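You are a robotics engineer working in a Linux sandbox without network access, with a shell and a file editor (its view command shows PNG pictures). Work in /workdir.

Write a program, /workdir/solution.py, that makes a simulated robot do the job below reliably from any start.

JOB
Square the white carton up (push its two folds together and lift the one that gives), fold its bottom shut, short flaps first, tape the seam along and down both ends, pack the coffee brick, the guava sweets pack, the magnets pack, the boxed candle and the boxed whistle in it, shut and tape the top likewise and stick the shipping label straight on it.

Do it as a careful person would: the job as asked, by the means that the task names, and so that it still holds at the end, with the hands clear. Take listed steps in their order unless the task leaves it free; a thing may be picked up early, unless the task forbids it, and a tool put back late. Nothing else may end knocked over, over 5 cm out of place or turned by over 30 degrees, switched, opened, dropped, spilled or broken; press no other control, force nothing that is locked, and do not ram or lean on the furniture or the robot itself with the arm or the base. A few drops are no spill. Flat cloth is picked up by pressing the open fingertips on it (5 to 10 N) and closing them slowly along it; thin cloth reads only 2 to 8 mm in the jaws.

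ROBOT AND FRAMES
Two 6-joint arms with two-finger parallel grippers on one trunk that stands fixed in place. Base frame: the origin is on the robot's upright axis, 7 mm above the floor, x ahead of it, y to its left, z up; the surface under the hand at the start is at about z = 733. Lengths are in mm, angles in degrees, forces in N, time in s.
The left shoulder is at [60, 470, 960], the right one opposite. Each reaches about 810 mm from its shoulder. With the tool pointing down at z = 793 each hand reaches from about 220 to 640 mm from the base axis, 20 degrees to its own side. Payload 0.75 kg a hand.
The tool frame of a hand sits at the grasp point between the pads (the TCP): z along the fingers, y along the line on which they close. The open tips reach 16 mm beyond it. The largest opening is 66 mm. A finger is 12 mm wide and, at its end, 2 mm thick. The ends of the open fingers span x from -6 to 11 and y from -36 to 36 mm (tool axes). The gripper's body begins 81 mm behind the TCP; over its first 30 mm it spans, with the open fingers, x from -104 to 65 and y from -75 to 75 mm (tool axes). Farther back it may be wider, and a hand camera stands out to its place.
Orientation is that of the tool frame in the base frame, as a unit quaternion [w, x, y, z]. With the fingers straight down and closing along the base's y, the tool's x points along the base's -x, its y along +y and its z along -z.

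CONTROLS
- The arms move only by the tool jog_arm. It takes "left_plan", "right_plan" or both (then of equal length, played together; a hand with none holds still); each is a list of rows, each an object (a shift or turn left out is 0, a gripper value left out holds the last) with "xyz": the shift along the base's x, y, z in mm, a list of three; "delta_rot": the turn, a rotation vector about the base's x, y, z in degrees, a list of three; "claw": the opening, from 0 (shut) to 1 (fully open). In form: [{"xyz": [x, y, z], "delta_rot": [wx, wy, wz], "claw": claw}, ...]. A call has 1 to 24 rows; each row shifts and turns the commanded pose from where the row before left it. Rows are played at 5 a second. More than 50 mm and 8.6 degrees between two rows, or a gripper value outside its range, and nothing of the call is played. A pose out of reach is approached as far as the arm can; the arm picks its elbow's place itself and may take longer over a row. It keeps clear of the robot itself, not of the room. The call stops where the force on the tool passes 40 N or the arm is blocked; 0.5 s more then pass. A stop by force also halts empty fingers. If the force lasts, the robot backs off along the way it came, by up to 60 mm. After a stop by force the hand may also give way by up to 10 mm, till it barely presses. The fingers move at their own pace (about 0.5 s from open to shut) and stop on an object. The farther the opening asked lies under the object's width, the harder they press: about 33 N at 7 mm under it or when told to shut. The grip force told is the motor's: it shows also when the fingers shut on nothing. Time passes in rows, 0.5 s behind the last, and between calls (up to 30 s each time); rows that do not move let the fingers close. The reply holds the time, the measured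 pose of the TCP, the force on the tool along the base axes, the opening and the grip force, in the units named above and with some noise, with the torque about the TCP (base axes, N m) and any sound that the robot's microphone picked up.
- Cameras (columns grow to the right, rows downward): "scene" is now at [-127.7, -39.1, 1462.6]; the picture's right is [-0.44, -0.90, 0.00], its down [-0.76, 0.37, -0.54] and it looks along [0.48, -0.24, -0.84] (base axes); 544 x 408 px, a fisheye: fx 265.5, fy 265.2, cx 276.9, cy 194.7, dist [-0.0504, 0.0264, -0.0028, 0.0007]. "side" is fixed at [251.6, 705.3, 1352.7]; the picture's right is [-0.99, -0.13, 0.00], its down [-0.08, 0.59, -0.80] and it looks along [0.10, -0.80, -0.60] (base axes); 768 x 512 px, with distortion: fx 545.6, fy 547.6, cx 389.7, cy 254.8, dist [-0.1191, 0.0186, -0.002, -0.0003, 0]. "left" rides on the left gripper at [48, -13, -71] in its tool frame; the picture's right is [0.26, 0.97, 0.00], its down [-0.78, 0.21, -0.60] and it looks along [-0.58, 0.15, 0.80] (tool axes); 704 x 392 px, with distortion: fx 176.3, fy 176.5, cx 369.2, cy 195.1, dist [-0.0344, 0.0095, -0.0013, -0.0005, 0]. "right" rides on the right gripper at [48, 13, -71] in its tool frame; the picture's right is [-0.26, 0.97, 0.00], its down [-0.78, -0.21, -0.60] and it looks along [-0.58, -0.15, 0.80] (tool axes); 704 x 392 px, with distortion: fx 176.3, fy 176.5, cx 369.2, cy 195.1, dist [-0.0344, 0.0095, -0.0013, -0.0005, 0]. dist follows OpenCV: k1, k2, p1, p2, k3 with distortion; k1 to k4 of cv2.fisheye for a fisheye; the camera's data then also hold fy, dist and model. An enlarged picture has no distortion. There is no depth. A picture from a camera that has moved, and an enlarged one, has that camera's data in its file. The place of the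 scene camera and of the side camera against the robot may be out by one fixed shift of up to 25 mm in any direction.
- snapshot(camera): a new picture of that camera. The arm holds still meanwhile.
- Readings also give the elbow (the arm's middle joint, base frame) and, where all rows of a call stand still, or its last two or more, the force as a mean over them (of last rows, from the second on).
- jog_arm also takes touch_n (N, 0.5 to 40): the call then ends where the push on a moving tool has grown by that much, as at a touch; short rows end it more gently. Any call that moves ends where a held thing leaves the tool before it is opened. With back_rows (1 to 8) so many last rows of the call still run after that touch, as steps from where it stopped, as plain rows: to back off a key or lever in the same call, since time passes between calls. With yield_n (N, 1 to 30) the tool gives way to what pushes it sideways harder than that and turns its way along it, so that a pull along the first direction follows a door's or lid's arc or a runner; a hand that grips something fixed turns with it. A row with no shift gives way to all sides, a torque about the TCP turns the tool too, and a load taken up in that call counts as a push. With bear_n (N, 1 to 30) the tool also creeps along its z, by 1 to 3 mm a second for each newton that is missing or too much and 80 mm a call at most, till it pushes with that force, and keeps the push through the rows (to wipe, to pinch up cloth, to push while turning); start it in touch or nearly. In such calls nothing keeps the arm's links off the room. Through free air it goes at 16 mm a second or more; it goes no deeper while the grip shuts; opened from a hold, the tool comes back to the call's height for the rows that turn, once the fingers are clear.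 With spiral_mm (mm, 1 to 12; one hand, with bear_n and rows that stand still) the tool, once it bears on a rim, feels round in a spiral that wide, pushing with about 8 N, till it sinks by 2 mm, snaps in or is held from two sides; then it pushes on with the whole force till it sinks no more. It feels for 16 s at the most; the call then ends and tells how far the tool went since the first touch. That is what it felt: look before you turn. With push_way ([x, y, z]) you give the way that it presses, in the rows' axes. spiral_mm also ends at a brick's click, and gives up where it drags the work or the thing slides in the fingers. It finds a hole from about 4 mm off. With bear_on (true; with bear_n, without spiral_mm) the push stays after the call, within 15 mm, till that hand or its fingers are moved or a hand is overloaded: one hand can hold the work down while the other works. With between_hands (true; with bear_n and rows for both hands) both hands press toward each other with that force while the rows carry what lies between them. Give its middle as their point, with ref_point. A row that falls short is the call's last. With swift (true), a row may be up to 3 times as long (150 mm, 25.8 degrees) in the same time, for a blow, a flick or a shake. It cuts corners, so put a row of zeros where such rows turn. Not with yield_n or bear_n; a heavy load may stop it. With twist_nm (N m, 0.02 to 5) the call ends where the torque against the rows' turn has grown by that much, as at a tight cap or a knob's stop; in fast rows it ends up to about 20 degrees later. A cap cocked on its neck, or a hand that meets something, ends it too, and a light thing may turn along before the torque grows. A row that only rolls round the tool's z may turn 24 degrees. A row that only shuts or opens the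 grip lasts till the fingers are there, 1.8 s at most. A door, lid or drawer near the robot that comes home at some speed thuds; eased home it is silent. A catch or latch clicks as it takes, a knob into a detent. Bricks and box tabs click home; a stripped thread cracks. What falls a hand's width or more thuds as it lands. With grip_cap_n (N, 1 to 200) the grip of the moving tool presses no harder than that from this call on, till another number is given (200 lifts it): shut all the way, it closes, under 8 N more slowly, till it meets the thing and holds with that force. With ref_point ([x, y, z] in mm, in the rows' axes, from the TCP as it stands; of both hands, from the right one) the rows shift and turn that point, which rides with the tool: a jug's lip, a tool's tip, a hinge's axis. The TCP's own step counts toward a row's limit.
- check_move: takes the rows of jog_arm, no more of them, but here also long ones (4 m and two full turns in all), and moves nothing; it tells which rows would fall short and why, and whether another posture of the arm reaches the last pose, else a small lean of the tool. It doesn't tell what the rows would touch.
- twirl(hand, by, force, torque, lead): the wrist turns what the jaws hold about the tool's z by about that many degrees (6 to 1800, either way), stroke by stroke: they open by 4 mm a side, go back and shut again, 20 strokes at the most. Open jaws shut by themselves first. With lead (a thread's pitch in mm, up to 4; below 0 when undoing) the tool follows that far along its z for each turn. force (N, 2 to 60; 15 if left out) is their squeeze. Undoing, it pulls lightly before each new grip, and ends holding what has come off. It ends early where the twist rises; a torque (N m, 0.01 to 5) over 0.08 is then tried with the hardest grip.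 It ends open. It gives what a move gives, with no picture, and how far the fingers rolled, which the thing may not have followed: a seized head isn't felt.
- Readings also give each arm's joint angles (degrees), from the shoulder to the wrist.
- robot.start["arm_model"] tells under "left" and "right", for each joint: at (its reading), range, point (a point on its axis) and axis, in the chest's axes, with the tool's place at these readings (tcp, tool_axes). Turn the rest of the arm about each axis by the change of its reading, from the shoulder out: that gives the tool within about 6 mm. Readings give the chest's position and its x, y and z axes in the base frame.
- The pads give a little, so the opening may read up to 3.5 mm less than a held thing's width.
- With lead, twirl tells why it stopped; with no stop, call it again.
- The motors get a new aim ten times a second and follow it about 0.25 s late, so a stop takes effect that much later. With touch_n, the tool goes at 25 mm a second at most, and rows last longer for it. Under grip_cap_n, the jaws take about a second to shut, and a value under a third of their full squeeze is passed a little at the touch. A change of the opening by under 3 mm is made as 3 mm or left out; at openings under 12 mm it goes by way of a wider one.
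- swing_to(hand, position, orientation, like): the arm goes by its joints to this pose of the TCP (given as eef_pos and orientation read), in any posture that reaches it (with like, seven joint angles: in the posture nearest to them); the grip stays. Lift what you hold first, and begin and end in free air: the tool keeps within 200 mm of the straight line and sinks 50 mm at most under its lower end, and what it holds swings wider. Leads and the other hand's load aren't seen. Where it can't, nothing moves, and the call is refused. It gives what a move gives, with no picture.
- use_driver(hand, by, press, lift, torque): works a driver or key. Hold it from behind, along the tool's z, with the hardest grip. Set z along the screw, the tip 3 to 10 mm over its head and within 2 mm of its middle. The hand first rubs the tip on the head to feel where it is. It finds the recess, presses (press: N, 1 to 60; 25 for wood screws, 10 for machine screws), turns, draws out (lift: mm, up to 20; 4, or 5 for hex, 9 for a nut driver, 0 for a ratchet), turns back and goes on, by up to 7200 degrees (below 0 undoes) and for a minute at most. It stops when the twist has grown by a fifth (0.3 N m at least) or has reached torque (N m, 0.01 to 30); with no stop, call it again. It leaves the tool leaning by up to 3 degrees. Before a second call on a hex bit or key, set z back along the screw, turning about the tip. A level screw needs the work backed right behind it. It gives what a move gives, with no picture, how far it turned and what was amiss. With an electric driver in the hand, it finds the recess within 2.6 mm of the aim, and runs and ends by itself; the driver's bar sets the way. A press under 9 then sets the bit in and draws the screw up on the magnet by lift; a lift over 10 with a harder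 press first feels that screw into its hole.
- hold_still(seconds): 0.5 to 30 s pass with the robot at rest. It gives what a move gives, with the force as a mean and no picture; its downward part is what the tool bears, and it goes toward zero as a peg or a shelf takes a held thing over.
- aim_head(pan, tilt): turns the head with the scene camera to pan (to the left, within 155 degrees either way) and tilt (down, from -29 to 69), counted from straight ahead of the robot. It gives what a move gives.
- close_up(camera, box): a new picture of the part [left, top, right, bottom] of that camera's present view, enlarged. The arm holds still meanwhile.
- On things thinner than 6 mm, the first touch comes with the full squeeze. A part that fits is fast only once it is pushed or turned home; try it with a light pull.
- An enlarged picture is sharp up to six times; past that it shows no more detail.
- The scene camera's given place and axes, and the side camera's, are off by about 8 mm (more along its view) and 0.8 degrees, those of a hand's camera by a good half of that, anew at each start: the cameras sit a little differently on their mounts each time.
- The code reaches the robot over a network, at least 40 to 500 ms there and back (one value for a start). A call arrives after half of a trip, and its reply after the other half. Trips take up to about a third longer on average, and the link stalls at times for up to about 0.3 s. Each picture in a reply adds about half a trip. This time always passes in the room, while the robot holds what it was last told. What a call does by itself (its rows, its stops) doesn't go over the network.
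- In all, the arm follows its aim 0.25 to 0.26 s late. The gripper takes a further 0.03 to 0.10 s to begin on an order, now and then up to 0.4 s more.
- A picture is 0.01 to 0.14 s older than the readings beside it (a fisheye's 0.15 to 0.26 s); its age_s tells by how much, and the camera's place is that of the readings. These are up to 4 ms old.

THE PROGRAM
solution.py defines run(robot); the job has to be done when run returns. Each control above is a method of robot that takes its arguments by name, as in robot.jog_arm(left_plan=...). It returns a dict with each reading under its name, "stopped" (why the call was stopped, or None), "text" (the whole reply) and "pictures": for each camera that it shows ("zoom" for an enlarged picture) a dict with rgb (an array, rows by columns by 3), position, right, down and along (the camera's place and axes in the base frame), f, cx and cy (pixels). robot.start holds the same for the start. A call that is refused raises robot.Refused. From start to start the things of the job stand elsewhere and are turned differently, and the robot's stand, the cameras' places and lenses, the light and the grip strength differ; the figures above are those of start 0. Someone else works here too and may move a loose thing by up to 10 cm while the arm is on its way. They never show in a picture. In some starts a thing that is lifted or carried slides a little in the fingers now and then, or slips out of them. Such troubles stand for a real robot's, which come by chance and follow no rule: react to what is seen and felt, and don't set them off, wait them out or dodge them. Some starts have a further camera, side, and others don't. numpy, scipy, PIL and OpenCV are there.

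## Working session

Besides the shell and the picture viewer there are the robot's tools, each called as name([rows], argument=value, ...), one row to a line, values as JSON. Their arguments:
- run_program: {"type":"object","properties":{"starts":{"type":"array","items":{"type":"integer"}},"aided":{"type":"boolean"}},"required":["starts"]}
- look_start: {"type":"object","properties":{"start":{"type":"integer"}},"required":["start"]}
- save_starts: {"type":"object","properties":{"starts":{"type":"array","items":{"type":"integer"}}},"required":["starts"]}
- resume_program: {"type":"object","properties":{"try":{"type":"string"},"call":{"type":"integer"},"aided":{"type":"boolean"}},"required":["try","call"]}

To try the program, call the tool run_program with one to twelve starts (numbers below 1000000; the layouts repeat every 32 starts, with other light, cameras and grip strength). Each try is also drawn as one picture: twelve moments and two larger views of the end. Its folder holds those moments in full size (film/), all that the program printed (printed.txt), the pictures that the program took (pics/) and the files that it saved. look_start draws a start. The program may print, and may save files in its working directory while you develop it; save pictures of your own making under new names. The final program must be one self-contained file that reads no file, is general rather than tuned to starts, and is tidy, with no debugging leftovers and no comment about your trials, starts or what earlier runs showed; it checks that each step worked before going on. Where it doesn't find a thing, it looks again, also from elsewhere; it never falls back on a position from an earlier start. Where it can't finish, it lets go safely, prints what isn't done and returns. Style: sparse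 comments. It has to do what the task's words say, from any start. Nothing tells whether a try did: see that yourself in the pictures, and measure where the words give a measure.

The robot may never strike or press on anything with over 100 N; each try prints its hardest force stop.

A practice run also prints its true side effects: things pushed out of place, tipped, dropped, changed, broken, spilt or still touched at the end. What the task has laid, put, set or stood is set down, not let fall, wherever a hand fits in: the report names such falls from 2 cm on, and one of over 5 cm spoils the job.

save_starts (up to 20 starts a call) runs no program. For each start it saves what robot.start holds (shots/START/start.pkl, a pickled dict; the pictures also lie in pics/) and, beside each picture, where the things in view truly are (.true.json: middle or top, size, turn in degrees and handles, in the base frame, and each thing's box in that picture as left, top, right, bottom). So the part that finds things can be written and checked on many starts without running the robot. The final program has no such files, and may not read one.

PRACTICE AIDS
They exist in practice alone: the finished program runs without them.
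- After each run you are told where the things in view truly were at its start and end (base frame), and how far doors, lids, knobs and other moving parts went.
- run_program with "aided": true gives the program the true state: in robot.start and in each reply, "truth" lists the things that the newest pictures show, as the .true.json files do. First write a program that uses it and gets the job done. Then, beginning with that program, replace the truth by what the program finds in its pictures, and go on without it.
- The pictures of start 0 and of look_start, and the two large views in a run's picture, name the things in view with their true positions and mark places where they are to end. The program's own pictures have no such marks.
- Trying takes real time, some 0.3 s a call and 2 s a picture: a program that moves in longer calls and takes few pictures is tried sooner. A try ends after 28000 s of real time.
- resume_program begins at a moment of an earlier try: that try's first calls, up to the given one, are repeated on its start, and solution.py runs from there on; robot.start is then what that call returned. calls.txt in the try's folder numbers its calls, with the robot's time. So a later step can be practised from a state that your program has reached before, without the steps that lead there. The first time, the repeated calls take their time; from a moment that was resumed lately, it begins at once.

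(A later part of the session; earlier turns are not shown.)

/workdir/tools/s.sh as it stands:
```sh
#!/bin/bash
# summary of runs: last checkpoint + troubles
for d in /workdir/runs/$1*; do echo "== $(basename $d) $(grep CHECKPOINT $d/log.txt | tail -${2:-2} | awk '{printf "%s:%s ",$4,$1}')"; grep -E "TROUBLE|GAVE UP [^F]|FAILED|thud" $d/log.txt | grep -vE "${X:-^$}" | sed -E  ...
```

run_program(starts=[119,123,137,113,100,101,102,103,104,106], aided=true)

```text
start 119: the program ran to its end; ended at 1851 s after 818 calls; force stops 0; side effects: none; picture: runs/115_start119/film.png
truly, at the start (base frame, mm): white carton middle [384.0, -21.0, 734.0], turned -101.0 degrees; coffee brick middle [410.0, 253.0, 751.0], turned -165.0 degrees; white carton inside top [340.0, -12.0, 821.0], turned -101.0 degrees; guava sweets pack middle [661.0, 194.0, 748.0], turned -116.0 degrees; magnets pack middle [513.0, 206.0, 745.0], turned 174.0 degrees; boxed candle middle [547.0, -100.0, 752.0], turned 70.0 degrees; boxed whistle middle [467.0, 124.0, 750.0], turned -26.0 degrees; shipping label middle [551.0, -283.0, 808.0], turned -101.0 degrees; white carton back wall middle [351.0, -187.0, 744.0], turned to 178.0 degrees (shut 90.0, open 0.0); white carton back bottom flap middle [259.0, -169.0, 744.0], turned to 0.0 degrees (shut 90.0, open 0.0); white carton back top flap middle [443.0, -205.0, 744.0], turned to 0.0 degrees (shut 90.0, open 0.0); white carton left bottom flap middle [302.0, 31.0, 741.0], turned to 0.0 degrees (shut 90.0, open 0.0); white carton left wall middle [390.0, 14.0, 741.0], turned to 2.0 degrees (shut 90.0, open 0.0); white carton front bottom flap middle [292.0, -2.0, 734.0], turned to 0.0 degrees (shut 90.0, open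 0.0); white carton left top flap middle [479.0, -3.0, 741.0], turned to 0.0 degrees (shut 90.0, open 0.0); white carton front top flap middle [476.0, -39.0, 734.0], turned to 0.0 degrees (shut 90.0, open 0.0)
truly, at the end (base frame, mm): white carton middle [422.0, -54.0, 785.0], turned -78.0 degrees; coffee brick middle [363.0, -9.0, 758.0], turned 103.0 degrees; white carton inside top [337.0, -72.0, 740.0], turned -78.0 degrees; guava sweets pack middle [388.0, -121.0, 755.0], turned 103.0 degrees; magnets pack middle [361.0, -11.0, 788.0], turned -77.0 degrees; boxed candle middle [291.0, -29.0, 759.0], turned 103.0 degrees; boxed whistle middle [314.0, -123.0, 757.0], turned -70.0 degrees; shipping label middle [299.0, -86.0, 837.0], turned 12.0 degrees; red tape gun middle [344.0, -460.0, 762.0], turned -5.0 degrees; white carton right top flap middle [352.0, -152.0, 832.0], turned to 89.9 degrees (shut 90.0, open 0.0); white carton right wall middle [363.0, -194.0, 785.0], turned to 87.7 degrees (shut 90.0, open 0.0)
truly, parts that move: white carton back wall turns from 90 (shut) to 0 (open) degrees: 178 at the start, 85.9 to 178 on the way, 92.3 at the end; white carton back bottom flap turns from 90 (shut) to 0 (open) degrees: 0 at the start, -1 to 90.3 on the way, 90 at the end; white carton back top flap turns from 90 (shut) to 0 (open) degrees: 0 at the start, -0.5 to 90.3 on the way, 90.2 at the end; white carton left bottom flap turns from 90 (shut) to 0 (open) degrees: 0 at the start, 0 to 92.9 on the way, 89.7 at the end; white carton left wall turns from 90 (shut) to 0 (open) degrees: 2 at the start, 2 to 94.2 on the way, 87.7 at the end; white carton front bottom flap turns from 90 (shut) to 0 (open) degrees: 0 at the start, -2.7 to 90.3 on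 the way, 90 at the end; white carton left top flap turns from 90 (shut) to 0 (open) degrees: 0 at the start, -1.5 to 93 on the way, 89.9 at the end; white carton front top flap turns from 90 (shut) to 0 (open) degrees: 0 at the start, -1.7 to 90.3 on the way, 90.2 at the end

start 123: the program ran to its end; ended at 1672 s after 754 calls; force stops 0; side effects: none; picture: runs/115_start123/film.png
truly, at the start (base frame, mm): white carton middle [360.0, -165.0, 741.0], turned -86.0 degrees; coffee brick middle [616.0, 36.0, 757.0], turned -13.0 degrees; white carton inside top [316.0, -168.0, 828.0], turned -86.0 degrees; guava sweets pack middle [655.0, 136.0, 754.0], turned -180.0 degrees; magnets pack middle [640.0, -85.0, 751.0], turned 106.0 degrees; boxed candle middle [353.0, 46.0, 758.0], turned -23.0 degrees; boxed whistle middle [502.0, 44.0, 756.0], turned 85.0 degrees; shipping label middle [596.0, -441.0, 814.0], turned -121.0 degrees; white carton back top flap middle [465.0, -328.0, 751.0], turned to 0.0 degrees (shut 90.0, open 0.0); white carton back wall middle [371.0, -334.0, 751.0], turned to 178.0 degrees (shut 90.0, open 0.0); label feeder middle [619.0, -454.0, 777.0], turned -121.0 degrees; white carton back bottom flap middle [277.0, -340.0, 751.0], turned to 0.0 degrees (shut 90.0, open 0.0); red tape gun middle [417.0, -584.0, 768.0], turned -10.0 degrees; white carton front top flap middle [454.0, -159.0, 741.0], turned to 0.0 degrees (shut 90.0, open 0.0); white carton left wall middle [358.0, -130.0, 748.0], turned to 2.0 degrees (shut 90.0, open 0.0); white carton left top flap middle [448.0, -124.0, 748.0], turned to 0.0 degrees (shut 90.0, open 0.0)
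truly, at the end (base frame, mm): white carton middle [467.0, -53.0, 791.0], turned -75.0 degrees; coffee brick middle [402.0, -14.0, 764.0], turned 105.0 degrees; white carton inside top [383.0, -75.0, 747.0], turned -75.0 degrees; guava sweets pack middle [437.0, -121.0, 761.0], turned 105.0 degrees; magnets pack middle [403.0, -16.0, 794.0], turned 106.0 degrees; boxed candle middle [333.0, -35.0, 765.0], turned 105.0 degrees; boxed whistle middle [351.0, -120.0, 763.0], turned -69.0 degrees; shipping label middle [349.0, -89.0, 844.0], turned 15.0 degrees; red tape gun middle [420.0, -588.0, 768.0], turned -9.0 degrees; white carton right top flap middle [403.0, -154.0, 838.0], turned to 90.0 degrees (shut 90.0, open 0.0); white carton right wall middle [416.0, -196.0, 791.0], turned to 88.0 degrees (shut 90.0, open 0.0)
truly, parts that move: white carton back top flap turns from 90 (shut) to 0 (open) degrees: 0 at the start, -0.4 to 90.3 on the way, 90.2 at the end; white carton back wall turns from 90 (shut) to 0 (open) degrees: 178 at the start, 83.3 to 178 on the way, 92 at the end; white carton back bottom flap turns from 90 (shut) to 0 (open) degrees: 0 at the start, -1 to 90.3 on the way, 90 at the end; white carton front top flap turns from 90 (shut) to 0 (open) degrees: 0 at the start, -2.5 to 90.3 on the way, 90.2 at the end; white carton left wall turns from 90 (shut) to 0 (open) degrees: 2 at the start, 2 to 96.7 on the way, 88 at the end; white carton left top flap turns from 90 (shut) to 0 (open) degrees: 0 at the start, 0 to 94.7 on the way, 89.9 at the end; white carton right bottom flap turns from 90 (shut) to 0 (open) degrees: -0 at the start, -0 to 124.8 on the way, 89.7 at the end; white carton front bottom flap turns from 90 (shut) to 0 (open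) degrees: 0 at the start, -2.2 to 90.3 on the way, 90 at the end

start 137: the program ran to its end; ended at 1727 s after 863 calls; force stops 5, the hardest at 43 N; side effects: none; picture: runs/115_start137/film.png
truly, at the start (base frame, mm): white carton middle [373.0, -53.0, 750.0], turned -70.0 degrees; coffee brick middle [291.0, 154.0, 767.0], turned -83.0 degrees; white carton inside top [331.0, -68.0, 837.0], turned -70.0 degrees; guava sweets pack middle [405.0, 179.0, 764.0], turned 88.0 degrees; magnets pack middle [390.0, 321.0, 761.0], turned -8.0 degrees; boxed candle middle [546.0, 191.0, 768.0], turned -149.0 degrees; boxed whistle middle [602.0, 38.0, 766.0], turned -110.0 degrees; shipping label middle [724.0, -253.0, 824.0], turned -70.0 degrees; white carton front bottom flap middle [285.0, -85.0, 750.0], turned to 0.0 degrees (shut 90.0, open 0.0); white carton left bottom flap middle [276.0, -51.0, 757.0], turned to 0.0 degrees (shut 90.0, open 0.0); white carton back bottom flap middle [344.0, -245.0, 760.0], turned to 0.0 degrees (shut 90.0, open 0.0); white carton left wall middle [360.0, -20.0, 757.0], turned to 2.0 degrees (shut 90.0, open 0.0); white carton back wall middle [432.0, -212.0, 760.0], turned to 178.0 degrees (shut 90.0, open 0.0); white carton right bottom flap middle [359.0, -276.0, 753.0], turned to -0.0 degrees (shut 90.0, open 0.0); white carton right wall middle [444.0, -245.0, 753.0], turned to 2.0 degrees (shut 90.0, open 0.0); white carton front top flap middle [461.0, -20.0, 750.0], turned to 0.0 degrees (shut 90.0, open 0.0)
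truly, at the end (base frame, mm): white carton middle [460.0, -127.0, 801.0], turned -79.0 degrees; coffee brick middle [404.0, -81.0, 774.0], turned 103.0 degrees; white carton inside top [375.0, -144.0, 756.0], turned -79.0 degrees; guava sweets pack middle [439.0, -188.0, 771.0], turned 107.0 degrees; magnets pack middle [407.0, -85.0, 804.0], turned -77.0 degrees; boxed candle middle [333.0, -102.0, 775.0], turned 101.0 degrees; boxed whistle middle [368.0, -197.0, 773.0], turned -68.0 degrees; shipping label middle [724.0, -253.0, 824.0], turned -70.0 degrees; white carton right top flap middle [398.0, -266.0, 891.0], turned to 1.4 degrees (shut 90.0, open 0.0); white carton back top flap middle [294.0, -166.0, 895.0], turned to 3.6 degrees (shut 90.0, open 0.0); white carton right wall middle [398.0, -267.0, 801.0], turned to 87.7 degrees (shut 90.0, open 0.0); white carton back wall middle [291.0, -166.0, 801.0], turned to 92.3 degrees (shut 90.0, open 0.0)
truly, parts that move: white carton front bottom flap turns from 90 (shut) to 0 (open) degrees: 0 at the start, -1.8 to 90.3 on the way, 90.1 at the end; white carton left bottom flap turns from 90 (shut) to 0 (open) degrees: 0 at the start, 0 to 93.3 on the way, 89.7 at the end; white carton back bottom flap turns from 90 (shut) to 0 (open) degrees: 0 at the start, -1 to 90.3 on the way, 90.1 at the end; white carton left wall turns from 90 (shut) to 0 (open) degrees: 2 at the start, 2 to 97.4 on the way, 87.7 at the end; white carton back wall turns from 90 (shut) to 0 (open) degrees: 178 at the start, 82.6 to 178 on the way, 92.3 at the end; white carton right bottom flap turns from 90 (shut) to 0 (open) degrees: -0 at the start, -0 to 124 on the way, 89.7 at the end; white carton right wall turns from 90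 (shut) to 0 (open) degrees: 2 at the start, 2 to 97.4 on the way, 87.7 at the end; white carton front top flap turns from 90 (shut) to 0 (open) degrees: 0 at the start, -3.6 to 5.3 on the way, -1.4 at the end
Failed('a move was stopped in row 13 (left hand): the force on the tool passed i

start 113: the program ran to its end; ended at 1568 s after 751 calls; force stops 0; side effects: none; picture: runs/115_start113/film.png
truly, at the start (base frame, mm): white carton middle [344.0, -93.0, 748.0], turned -86.0 degrees; coffee brick middle [338.0, 203.0, 764.0], turned -94.0 degrees; white carton inside top [299.0, -96.0, 835.0], turned -86.0 degrees; guava sweets pack middle [413.0, 120.0, 761.0], turned -113.0 degrees; magnets pack middle [548.0, 58.0, 758.0], turned 87.0 degrees; boxed candle middle [549.0, 203.0, 765.0], turned -95.0 degrees; boxed whistle middle [576.0, -71.0, 763.0], turned 121.0 degrees; shipping label middle [542.0, -374.0, 822.0], turned -82.0 degrees; white carton back top flap middle [448.0, -257.0, 758.0], turned to 0.0 degrees (shut 90.0, open 0.0); label feeder middle [568.0, -370.0, 784.0], turned -82.0 degrees; white carton back wall middle [354.0, -263.0, 758.0], turned to 178.0 degrees (shut 90.0, open 0.0); white carton back bottom flap middle [261.0, -268.0, 758.0], turned to 0.0 degrees (shut 90.0, open 0.0); white carton left top flap middle [431.0, -53.0, 755.0], turned to 0.0 degrees (shut 90.0, open 0.0); white carton left wall middle [342.0, -58.0, 755.0], turned to 2.0 degrees (shut 90.0, open 0.0); white carton front top flap middle [437.0, -87.0, 748.0], turned to 0.0 degrees (shut 90.0, open 0.0); red tape gun middle [358.0, -564.0, 775.0], turned 6.0 degrees
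truly, at the end (base frame, mm): white carton middle [429.0, -51.0, 799.0], turned -73.0 degrees; coffee brick middle [364.0, -15.0, 772.0], turned 108.0 degrees; white carton inside top [346.0, -77.0, 754.0], turned -73.0 degrees; guava sweets pack middle [398.0, -124.0, 769.0], turned -73.0 degrees; magnets pack middle [366.0, -18.0, 802.0], turned -71.0 degrees; boxed candle middle [296.0, -39.0, 773.0], turned 104.0 degrees; boxed whistle middle [326.0, -131.0, 771.0], turned 114.0 degrees; shipping label middle [312.0, -92.0, 851.0], turned 18.0 degrees; red tape gun middle [364.0, -563.0, 775.0], turned 8.0 degrees; white carton right top flap middle [369.0, -155.0, 846.0], turned to 89.9 degrees (shut 90.0, open 0.0); white carton right wall middle [383.0, -196.0, 799.0], turned to 87.8 degrees (shut 90.0, open 0.0); label feeder middle [568.0, -370.0, 784.0], turned -82.0 degrees
truly, parts that move: white carton back top flap turns from 90 (shut) to 0 (open) degrees: 0 at the start, -0.3 to 90.3 on the way, 90.2 at the end; white carton back wall turns from 90 (shut) to 0 (open) degrees: 178 at the start, 84.3 to 178 on the way, 92.2 at the end; white carton back bottom flap turns from 90 (shut) to 0 (open) degrees: 0 at the start, -1 to 90.3 on the way, 90 at the end; white carton left top flap turns from 90 (shut) to 0 (open) degrees: 0 at the start, 0 to 95.4 on the way, 89.9 at the end; white carton left wall turns from 90 (shut) to 0 (open) degrees: 2 at the start, 2 to 95.7 on the way, 87.8 at the end; white carton front top flap turns from 90 (shut) to 0 (open) degrees: 0 at the start, -1.5 to 90.3 on the way, 90.2 at the end; white carton front bottom flap turns from 90 (shut) to 0 (open) degrees: 0 at the start, -2.1 to 90.3 on the way, 90 at the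 end; white carton left bottom flap turns from 90 (shut) to 0 (open) degrees: 0 at the start, 0 to 93.9 on the way, 89.7 at the end

start 100: the program ran to its end; ended at 1229 s after 655 calls; force stops 0; side effects: none; picture: runs/115_start100/film.png
truly, at the start (base frame, mm): white carton middle [412.0, 122.0, 745.0], turned -87.0 degrees; coffee brick middle [292.0, 342.0, 761.0], turned -87.0 degrees; white carton inside top [368.0, 120.0, 832.0], turned -87.0 degrees; guava sweets pack middle [397.0, 394.0, 758.0], turned 153.0 degrees; magnets pack middle [502.0, 347.0, 755.0], turned 97.0 degrees; boxed candle middle [602.0, 362.0, 762.0], turned 78.0 degrees; boxed whistle middle [617.0, 106.0, 760.0], turned 170.0 degrees; shipping label middle [637.0, -93.0, 818.0], turned -87.0 degrees; white carton left wall middle [411.0, 157.0, 752.0], turned to 2.0 degrees (shut 90.0, open 0.0); white carton left top flap middle [501.0, 161.0, 752.0], turned to 0.0 degrees (shut 90.0, open 0.0); white carton left bottom flap middle [321.0, 153.0, 752.0], turned to 0.0 degrees (shut 90.0, open 0.0); red tape gun middle [471.0, -307.0, 772.0], turned 13.0 degrees; white carton front top flap middle [506.0, 126.0, 745.0], turned to 0.0 degrees (shut 90.0, open 0.0); white carton front bottom flap middle [319.0, 118.0, 745.0], turned to 0.0 degrees (shut 90.0, open 0.0)
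truly, at the end (base frame, mm): white carton middle [428.0, 75.0, 795.0], turned -70.0 degrees; coffee brick middle [359.0, 109.0, 768.0], turned -70.0 degrees; white carton inside top [346.0, 45.0, 751.0], turned -70.0 degrees; guava sweets pack middle [401.0, 3.0, 765.0], turned -72.0 degrees; magnets pack middle [358.0, 106.0, 798.0], turned 109.0 degrees; boxed candle middle [294.0, 84.0, 769.0], turned -72.0 degrees; boxed whistle middle [327.0, -7.0, 767.0], turned 116.0 degrees; shipping label middle [312.0, 32.0, 848.0], turned 19.0 degrees; red tape gun middle [472.0, -312.0, 772.0], turned 12.0 degrees
truly, parts that move: white carton left wall turns from 90 (shut) to 0 (open) degrees: 2 at the start, 2 to 95.9 on the way, 88.6 at the end; white carton left top flap turns from 90 (shut) to 0 (open) degrees: 0 at the start, 0 to 91.7 on the way, 89.9 at the end; white carton left bottom flap turns from 90 (shut) to 0 (open) degrees: 0 at the start, 0 to 94.5 on the way, 89.7 at the end; white carton front top flap turns from 90 (shut) to 0 (open) degrees: 0 at the start, -0.7 to 90.3 on the way, 90.2 at the end; white carton front bottom flap turns from 90 (shut) to 0 (open) degrees: 0 at the start, -2.2 to 90.3 on the way, 90 at the end; white carton right wall turns from 90 (shut) to 0 (open) degrees: 2 at the start, 2 to 95.9 on the way, 88.6 at the end; white carton right bottom flap turns from 90 (shut) to 0 (open) degrees: -0 at the start, -0 to 126.1 on the way, 89.7 at the end; white carton back wall turns from 90 (shut) to 0 (open) degrees: 178 at the start, 84.1 to 178 on the way, 91.4 at the end

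start 101: the program ran to its end; ended at 1442 s after 602 calls; force stops 0; side effects: none; picture: runs/115_start101/film.png
truly, at the start (base frame, mm): white carton middle [432.0, 76.0, 735.0], turned -104.0 degrees; coffee brick middle [257.0, 254.0, 752.0], turned -72.0 degrees; white carton inside top [389.0, 87.0, 822.0], turned -104.0 degrees; guava sweets pack middle [354.0, 299.0, 749.0], turned -85.0 degrees; magnets pack middle [448.0, 320.0, 746.0], turned 92.0 degrees; boxed candle middle [555.0, 293.0, 753.0], turned -5.0 degrees; boxed whistle middle [655.0, 120.0, 751.0], turned 178.0 degrees; shipping label middle [657.0, -150.0, 809.0], turned -63.0 degrees; white carton back bottom flap middle [301.0, -67.0, 745.0], turned to 0.0 degrees (shut 90.0, open 0.0); white carton back wall middle [392.0, -89.0, 745.0], turned to 178.0 degrees (shut 90.0, open 0.0); white carton front bottom flap middle [341.0, 98.0, 735.0], turned to 0.0 degrees (shut 90.0, open 0.0); white carton left bottom flap middle [353.0, 131.0, 742.0], turned to 0.0 degrees (shut 90.0, open 0.0); white carton left wall middle [441.0, 110.0, 742.0], turned to 2.0 degrees (shut 90.0, open 0.0); white carton back top flap middle [484.0, -111.0, 745.0], turned to 0.0 degrees (shut 90.0, open 0.0); white carton front top flap middle [524.0, 54.0, 735.0], turned to 0.0 degrees (shut 90.0, open 0.0); white carton left top flap middle [528.0, 89.0, 742.0], turned to 0.0 degrees (shut 90.0, open 0.0)
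truly, at the end (base frame, mm): white carton middle [431.0, -48.0, 786.0], turned -70.0 degrees; coffee brick middle [365.0, -11.0, 759.0], turned 114.0 degrees; white carton inside top [350.0, -79.0, 741.0], turned -70.0 degrees; guava sweets pack middle [399.0, -117.0, 756.0], turned 110.0 degrees; magnets pack middle [362.0, -15.0, 789.0], turned 111.0 degrees; boxed candle middle [297.0, -39.0, 760.0], turned -71.0 degrees; boxed whistle middle [327.0, -125.0, 757.0], turned 119.0 degrees; shipping label middle [310.0, -95.0, 839.0], turned 21.0 degrees; red tape gun middle [523.0, -416.0, 763.0], turned 18.0 degrees; white carton right top flap middle [377.0, -155.0, 833.0], turned to 89.9 degrees (shut 90.0, open 0.0); white carton right wall middle [393.0, -196.0, 786.0], turned to 88.1 degrees (shut 90.0, open 0.0)
truly, parts that move: white carton back bottom flap turns from 90 (shut) to 0 (open) degrees: 0 at the start, -0.7 to 90.3 on the way, 90 at the end; white carton back wall turns from 90 (shut) to 0 (open) degrees: 178 at the start, 88.2 to 178 on the way, 91.9 at the end; white carton front bottom flap turns from 90 (shut) to 0 (open) degrees: 0 at the start, -2.2 to 90.3 on the way, 90 at the end; white carton left bottom flap turns from 90 (shut) to 0 (open) degrees: 0 at the start, 0 to 93.8 on the way, 89.7 at the end; white carton left wall turns from 90 (shut) to 0 (open) degrees: 2 at the start, 2 to 91.8 on the way, 88.1 at the end; white carton back top flap turns from 90 (shut) to 0 (open) degrees: 0 at the start, -0.1 to 90.2 on the way, 90.1 at the end; white carton front top flap turns from 90 (shut) to 0 (open) degrees: 0 at the start, -1.3 to 90.3 on the way, 90.1 at the end; white carton left top flap turns from 90 (shut) to 0 (open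) degrees: 0 at the start, -2.9 to 94.5 on the way, 89.9 at the end

start 102: the program ran to its end; ended at 1546 s after 742 calls; force stops 0; side effects: none; picture: runs/115_start102/film.png
truly, at the start (base frame, mm): coffee brick middle [280.0, 219.0, 748.0], turned -96.0 degrees; white carton inside top [324.0, -12.0, 819.0], turned -102.0 degrees; guava sweets pack middle [403.0, 204.0, 745.0], turned -138.0 degrees; magnets pack middle [595.0, -42.0, 742.0], turned 10.0 degrees; boxed candle middle [577.0, 148.0, 749.0], turned 48.0 degrees; boxed whistle middle [560.0, -132.0, 747.0], turned -111.0 degrees; shipping label middle [513.0, -284.0, 805.0], turned -119.0 degrees; white carton back wall middle [331.0, -188.0, 742.0], turned to 178.0 degrees (shut 90.0, open 0.0); white carton back bottom flap middle [239.0, -167.0, 742.0], turned to 0.0 degrees (shut 90.0, open 0.0); white carton right wall middle [323.0, -222.0, 735.0], turned to 2.0 degrees (shut 90.0, open 0.0); white carton back top flap middle [422.0, -208.0, 742.0], turned to 0.0 degrees (shut 90.0, open 0.0); white carton left bottom flap middle [287.0, 32.0, 739.0], turned to 0.0 degrees (shut 90.0, open 0.0); white carton right top flap middle [411.0, -241.0, 735.0], turned to -0.0 degrees (shut 90.0, open 0.0); white carton left wall middle [375.0, 13.0, 739.0], turned to 2.0 degrees (shut 90.0, open 0.0); white carton front bottom flap middle [276.0, -2.0, 732.0], turned to 0.0 degrees (shut 90.0, open 0.0); white carton front top flap middle [459.0, -42.0, 732.0], turned to 0.0 degrees (shut 90.0, open 0.0)
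truly, at the end (base frame, mm): white carton middle [434.0, 43.0, 782.0], turned -71.0 degrees; coffee brick middle [365.0, 78.0, 755.0], turned 108.0 degrees; white carton inside top [351.0, 15.0, 738.0], turned -71.0 degrees; guava sweets pack middle [404.0, -31.0, 752.0], turned -72.0 degrees; magnets pack middle [369.0, 76.0, 785.0], turned 108.0 degrees; boxed candle middle [299.0, 51.0, 756.0], turned -71.0 degrees; boxed whistle middle [331.0, -39.0, 754.0], turned -70.0 degrees; shipping label middle [318.0, -3.0, 835.0], turned 19.0 degrees; red tape gun middle [407.0, -507.0, 759.0], turned -12.0 degrees
truly, parts that move: white carton back wall turns from 90 (shut) to 0 (open) degrees: 178 at the start, 85.2 to 178 on the way, 92.3 at the end; white carton back bottom flap turns from 90 (shut) to 0 (open) degrees: 0 at the start, -1.1 to 90.3 on the way, 90 at the end; white carton right wall turns from 90 (shut) to 0 (open) degrees: 2 at the start, 2 to 94.8 on the way, 87.7 at the end; white carton back top flap turns from 90 (shut) to 0 (open) degrees: 0 at the start, 0 to 90.3 on the way, 90.2 at the end; white carton left bottom flap turns from 90 (shut) to 0 (open) degrees: 0 at the start, 0 to 92.1 on the way, 89.7 at the end; white carton right top flap turns from 90 (shut) to 0 (open) degrees: -0 at the start, -4.9 to 123 on the way, 89.9 at the end; white carton left wall turns from 90 (shut) to 0 (open) degrees: 2 at the start, 2 to 94.8 on the way, 87.7 at the end; white carton front bottom flap turns from 90 (shut) to 0 (open) degrees: 0 at the start, -2.3 to 90.3 on the way, 90 at the end

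start 103: the program ran to its end; ended at 1100 s after 600 calls; force stops 0; side effects: none; picture: runs/115_start103/film.png
truly, at the start (base frame, mm): white carton middle [378.0, -9.0, 744.0], turned -107.0 degrees; coffee brick middle [476.0, 196.0, 761.0], turned 130.0 degrees; white carton inside top [336.0, 4.0, 831.0], turned -107.0 degrees; guava sweets pack middle [369.0, 274.0, 758.0], turned 95.0 degrees; magnets pack middle [520.0, 314.0, 755.0], turned -114.0 degrees; boxed candle middle [644.0, 247.0, 762.0], turned 12.0 degrees; boxed whistle middle [601.0, 32.0, 760.0], turned 16.0 degrees; shipping label middle [532.0, -239.0, 818.0], turned -97.0 degrees; white carton left wall middle [389.0, 24.0, 751.0], turned to 2.0 degrees (shut 90.0, open 0.0); white carton front bottom flap middle [289.0, 19.0, 744.0], turned to 0.0 degrees (shut 90.0, open 0.0); white carton back wall middle [328.0, -172.0, 754.0], turned to 178.0 degrees (shut 90.0, open 0.0); white carton left bottom flap middle [303.0, 51.0, 751.0], turned to 0.0 degrees (shut 90.0, open 0.0); white carton back bottom flap middle [238.0, -143.0, 754.0], turned to 0.0 degrees (shut 90.0, open 0.0); white carton front top flap middle [468.0, -37.0, 744.0], turned to 0.0 degrees (shut 90.0, open 0.0); white carton left top flap middle [475.0, -3.0, 751.0], turned to 0.0 degrees (shut 90.0, open 0.0); white carton back top flap middle [417.0, -200.0, 754.0], turned to 0.0 degrees (shut 90.0, open 0.0)
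truly, at the end (base frame, mm): white carton middle [422.0, 30.0, 795.0], turned -84.0 degrees; coffee brick middle [363.0, 78.0, 768.0], turned -84.0 degrees; white carton inside top [336.0, 21.0, 750.0], turned -84.0 degrees; guava sweets pack middle [375.0, -34.0, 765.0], turned 97.0 degrees; magnets pack middle [520.0, 314.0, 755.0], turned -114.0 degrees; boxed candle middle [644.0, 247.0, 762.0], turned 12.0 degrees; boxed whistle middle [601.0, 32.0, 760.0], turned 16.0 degrees; shipping label middle [532.0, -239.0, 818.0], turned -97.0 degrees; red tape gun middle [350.0, -436.0, 772.0], turned -10.0 degrees; white carton left top flap middle [323.0, 138.0, 885.0], turned to 0.0 degrees (shut 90.0, open 0.0); white carton right top flap middle [349.0, -104.0, 885.0], turned to -0.0 degrees (shut 90.0, open 0.0)
truly, parts that move: white carton left wall turns from 90 (shut) to 0 (open) degrees: 2 at the start, 2 to 97.9 on the way, 87.7 at the end; white carton front bottom flap turns from 90 (shut) to 0 (open) degrees: 0 at the start, -2 to 90.3 on the way, 90.2 at the end; white carton back wall turns from 90 (shut) to 0 (open) degrees: 178 at the start, 82.1 to 178 on the way, 92.3 at the end; white carton left bottom flap turns from 90 (shut) to 0 (open) degrees: 0 at the start, 0 to 93.5 on the way, 89.9 at the end; white carton back bottom flap turns from 90 (shut) to 0 (open) degrees: 0 at the start, -1.1 to 90.3 on the way, 90.2 at the end; white carton front top flap turns from 90 (shut) to 0 (open) degrees: 0 at the start, -1.4 to 0.6 on the way, 0.4 at the end; white carton left top flap turns from 90 (shut) to 0 (open) degrees: 0 at the start, 0 to 0 on the way, 0 at the end; white carton back top flap turns from 90 (shut) to 0 (open) degrees: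 0 at the start, 0 to 2.5 on the way, 1.1 at the end
Failed('the coffee brick is not to be seen')

start 104: the program ran to its end; ended at 1433 s after 785 calls; force stops 2, the hardest at 42 N; side effects: none; picture: runs/115_start104/film.png
truly, at the start (base frame, mm): white carton middle [383.0, -89.0, 742.0], turned -113.0 degrees; coffee brick middle [373.0, 130.0, 758.0], turned 120.0 degrees; white carton inside top [342.0, -72.0, 829.0], turned -113.0 degrees; guava sweets pack middle [550.0, 207.0, 755.0], turned -16.0 degrees; magnets pack middle [652.0, -105.0, 752.0], turned 58.0 degrees; boxed candle middle [672.0, 167.0, 759.0], turned 29.0 degrees; boxed whistle middle [554.0, 35.0, 757.0], turned 74.0 degrees; shipping label middle [616.0, -365.0, 815.0], turned -108.0 degrees; white carton back top flap middle [405.0, -282.0, 752.0], turned to 0.0 degrees (shut 90.0, open 0.0); white carton back wall middle [318.0, -246.0, 752.0], turned to 178.0 degrees (shut 90.0, open 0.0); white carton front top flap middle [470.0, -125.0, 742.0], turned to 0.0 degrees (shut 90.0, open 0.0); white carton left bottom flap middle [314.0, -22.0, 749.0], turned to 0.0 degrees (shut 90.0, open 0.0); white carton left top flap middle [480.0, -91.0, 749.0], turned to 0.0 degrees (shut 90.0, open 0.0); label feeder middle [640.0, -373.0, 778.0], turned -108.0 degrees; white carton front bottom flap middle [297.0, -53.0, 742.0], turned to 0.0 degrees (shut 90.0, open 0.0); white carton left wall middle [397.0, -56.0, 749.0], turned to 2.0 degrees (shut 90.0, open 0.0)
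truly, at the end (base frame, mm): white carton middle [491.0, -53.0, 792.0], turned -71.0 degrees; coffee brick middle [423.0, -21.0, 765.0], turned 107.0 degrees; white carton inside top [409.0, -81.0, 748.0], turned -71.0 degrees; guava sweets pack middle [463.0, -122.0, 762.0], turned -73.0 degrees; magnets pack middle [431.0, -17.0, 795.0], turned 109.0 degrees; boxed candle middle [359.0, -47.0, 766.0], turned 106.0 degrees; boxed whistle middle [390.0, -130.0, 764.0], turned 118.0 degrees; shipping label middle [375.0, -96.0, 845.0], turned 19.0 degrees; red tape gun middle [382.0, -512.0, 769.0], turned -11.0 degrees; white carton right top flap middle [434.0, -158.0, 839.0], turned to 90.0 degrees (shut 90.0, open 0.0)
truly, parts that move: white carton back top flap turns from 90 (shut) to 0 (open) degrees: 0 at the start, -1.1 to 90.3 on the way, 90.2 at the end; white carton back wall turns from 90 (shut) to 0 (open) degrees: 178 at the start, 83.4 to 178 on the way, 91.2 at the end; white carton front top flap turns from 90 (shut) to 0 (open) degrees: 0 at the start, -3.4 to 90.3 on the way, 90.2 at the end; white carton left bottom flap turns from 90 (shut) to 0 (open) degrees: 0 at the start, 0 to 95.5 on the way, 89.7 at the end; white carton left top flap turns from 90 (shut) to 0 (open) degrees: 0 at the start, 0 to 91.2 on the way, 90 at the end; white carton front bottom flap turns from 90 (shut) to 0 (open) degrees: 0 at the start, -2.1 to 90.3 on the way, 90 at the end; white carton left wall turns from 90 (shut) to 0 (open) degrees: 2 at the start, 2 to 96.6 on the way, 88.8 at the end; white carton back bottom flap turns from 90 (shut) to 0 (open) degrees: 0 at the start, -1.1 to 90.3 on the way, 90 at the end

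start 106: the program ran to its end; ended at 732 s after 417 calls; force stops 0; side effects: order gun is still touched; picture: runs/115_start106/film.png
truly, at the start (base frame, mm): white carton middle [303.0, 73.0, 746.0], turned -64.0 degrees; coffee brick middle [242.0, 323.0, 762.0], turned -76.0 degrees; white carton inside top [263.0, 54.0, 832.0], turned -64.0 degrees; guava sweets pack middle [359.0, 272.0, 759.0], turned -9.0 degrees; magnets pack middle [571.0, 12.0, 756.0], turned 57.0 degrees; boxed candle middle [523.0, 150.0, 763.0], turned -161.0 degrees; boxed whistle middle [524.0, 295.0, 761.0], turned 56.0 degrees; shipping label middle [598.0, -163.0, 819.0], turned -122.0 degrees; white carton left top flap middle [368.0, 144.0, 753.0], turned to 0.0 degrees (shut 90.0, open 0.0); white carton front top flap middle [387.0, 114.0, 746.0], turned to 0.0 degrees (shut 90.0, open 0.0); white carton left wall middle [288.0, 105.0, 753.0], turned to 2.0 degrees (shut 90.0, open 0.0); red tape gun middle [501.0, -344.0, 773.0], turned 3.0 degrees; leaflet middle [761.0, 158.0, 877.0], turned -88.0 degrees; white carton left bottom flap middle [207.0, 65.0, 753.0], turned to 0.0 degrees (shut 90.0, open 0.0)
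truly, at the end (base frame, mm): white carton middle [254.0, -137.0, 880.0], turned -67.0 degrees; coffee brick middle [242.0, 323.0, 762.0], turned -76.0 degrees; white carton inside top [334.0, -104.0, 925.0], turned -67.0 degrees; guava sweets pack middle [447.0, 400.0, 759.0], turned -15.0 degrees; magnets pack middle [341.0, 414.0, 756.0], turned 165.0 degrees; boxed candle middle [358.0, 503.0, 763.0], turned -180.0 degrees; boxed whistle middle [524.0, 295.0, 761.0], turned 56.0 degrees; shipping label middle [598.0, -163.0, 819.0], turned -122.0 degrees; red tape gun middle [397.0, 36.0, 1181.0], turned -36.0 degrees; white carton left bottom flap middle [304.0, -35.0, 927.0], turned to 89.8 degrees (shut 90.0, open 0.0); white carton back bottom flap middle [377.0, -93.0, 931.0], turned to 90.1 degrees (shut 90.0, open 0.0); white carton front bottom flap middle [294.0, -121.0, 931.0], turned to 90.1 degrees (shut 90.0, open 0.0); white carton back wall middle [417.0, -77.0, 880.0], turned to 92.3 degrees (shut 90.0, open 0.0); white carton left wall middle [289.0, 6.0, 880.0], turned to 87.7 degrees (shut 90.0, open 0.0)
truly, parts that move: white carton left top flap turns from 90 (shut) to 0 (open) degrees: 0 at the start, 0 to 0 on the way, -0 at the end; white carton front top flap turns from 90 (shut) to 0 (open) degrees: 0 at the start, -2.6 to 0.5 on the way, 0.1 at the end; white carton left wall turns from 90 (shut) to 0 (open) degrees: 2 at the start, 2 to 98.3 on the way, 87.7 at the end; white carton left bottom flap turns from 90 (shut) to 0 (open) degrees: 0 at the start, 0 to 96.9 on the way, 89.8 at the end; white carton right bottom flap turns from 90 (shut) to 0 (open) degrees: -0 at the start, -0 to 125.2 on the way, 89.8 at the end; white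 carton right wall turns from 90 (shut) to 0 (open) degrees: 2 at the start, 2 to 92.7 on the way, 87.7 at the end; white carton back bottom flap turns from 90 (shut) to 0 (open) degrees: 0 at the start, -1.4 to 90.3 on the way, 90.1 at the end; white carton back wall turns from 90 (shut) to 0 (open) degrees: 178 at the start, 81.7 to 178 on the way, 92.3 at the end
Failed('a move was stopped in row 3 (right hand): the arm was blocked; the comma
```

```bash
cd /workdir; N=9 tools/s.sh 115
```

```text
== 115_start100 label:653 tidy:655 
290 see_thing 0/39! FAILED
290 the coffee brick is not to be seen fill>pack_one>see_thing:1441
391 see_thing 13/13! FAILED
391 the boxed whistle is not to be seen fill>pack_one>see_thing:1441
425 see_thing 0/0! 0/27! 0/30! 0/34! 0/0! 0/33! 0/0! 0/0! 0/0! FAILED
== 115_start101 label:600 tidy:602 
== 115_start102 label:740 tidy:742 
94 a move was stopped in row 6 (left hand): the held thing left the tool make_room>move_aside>pick>line>move:328
155 see_thing 0/73! FAILED
155 the boxed candle is not to be seen make_room>move_aside>pick>see_thing:1441
== 115_start103 tape1:276 flip:298 
323 see_thing 0/44! FAILED
323 the coffee brick is not to be seen fill>pack_one>see_thing:1441
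446 see_thing 0/55! FAILED
446 the coffee brick is not to be seen fill>pack_one>pick>see_thing:1441
486 see_thing 0/60! FAILED
486 the coffee brick is not to be seen fill>pack_one>move_aside>drag_thing>see_thing:1441
529 see_thing 21/46! FAILED
529 the coffee brick is not to be seen fill>pack_one>move_aside>drag_thing>see_thing:1441
564 see_thing 0/56! FAILED
== 115_start104 label:783 tidy:785 
144 a move was stopped in row 6 (left hand): the held thing left the tool make_room>move_aside>pick>line>move:328
152 see_held 0/57! FAILED
193 a move was stopped in row 3 (right hand): the force on the tool passed its limit at 42 N  open_carton>bring>slide_carton>press_and_slide>move:328
391 a move was stopped in row 2 (right hand): the force on the tool passed its limit at 40 N  tape_seam>return_gun>move:328
== 115_start106 stand:201 fold1:239 
314 a move was stopped in row 5 (right hand): the arm was blocked tape_seam>lay_tape>roll>line>move:328
349 a move was stopped in row 8 (right hand): the arm was blocked tape_seam>lay_tape>fly>travel>move:328
386 a move was stopped in row 13 (right hand): the arm was blocked tape_seam>lay_tape>fly>travel>move:328
396 a move was out of reach tape_seam>lay_tape>fly>travel>move:328
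406 a move was stopped in row 3 (right hand): the arm was blocked tape_seam>lay_tape>fly>travel>move:328
== 115_start113 label:749 tidy:751 
448 a move was stopped in row 6 (left hand): the held thing left the tool fill>pack_one>pick>line>move:328
507 see_thing 0/60! FAILED
507 the magnets pack is not to be seen fill>pack_one>pick>see_thing:1441
== 115_start119 label:816 tidy:818 
258 a move was out of reach tape_seam>return_gun>line>move:328
452 the right arm does not reach shut_flaps>fold_flaps>crease_short_flaps>easiest:876
592 a move was out of reach tape_seam>return_gun>line>move:328
613 the tape does not cover the seam and both ends tape_seam:2670
636 a move was out of reach tape_seam>pick_gun>line>move:328
730 a move was out of reach tape_seam>return_gun>line>move:328
== 115_start123 label:752 tidy:754 
== 115_start137 flip:515 pack:659 
229 see_carton 23/107! FAILED
229 the carton is not to be seen tape_seam>lay_tape>press_seam>see_carton:1399
233 see_carton 25/89! FAILED
317 see_carton 26/103! FAILED
317 the carton is not to be seen tape_seam>lay_tape>press_seam>see_carton:1399
321 see_carton 29/101! FAILED
356 a move was out of reach tape_seam>shut_flaps>bring>slide_carton>fly>travel>move:328
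671 a move was stopped in row 13 (left hand): the force on the tool passed its limit at 43 N  shut_flaps>fold_flaps>crease_short_flaps>move:328
717 a move was stopped in row 13 (left hand): the force on the tool passed its limit at 42 N  shut_flaps>fold_flaps>crease_short_flaps>move:328
```

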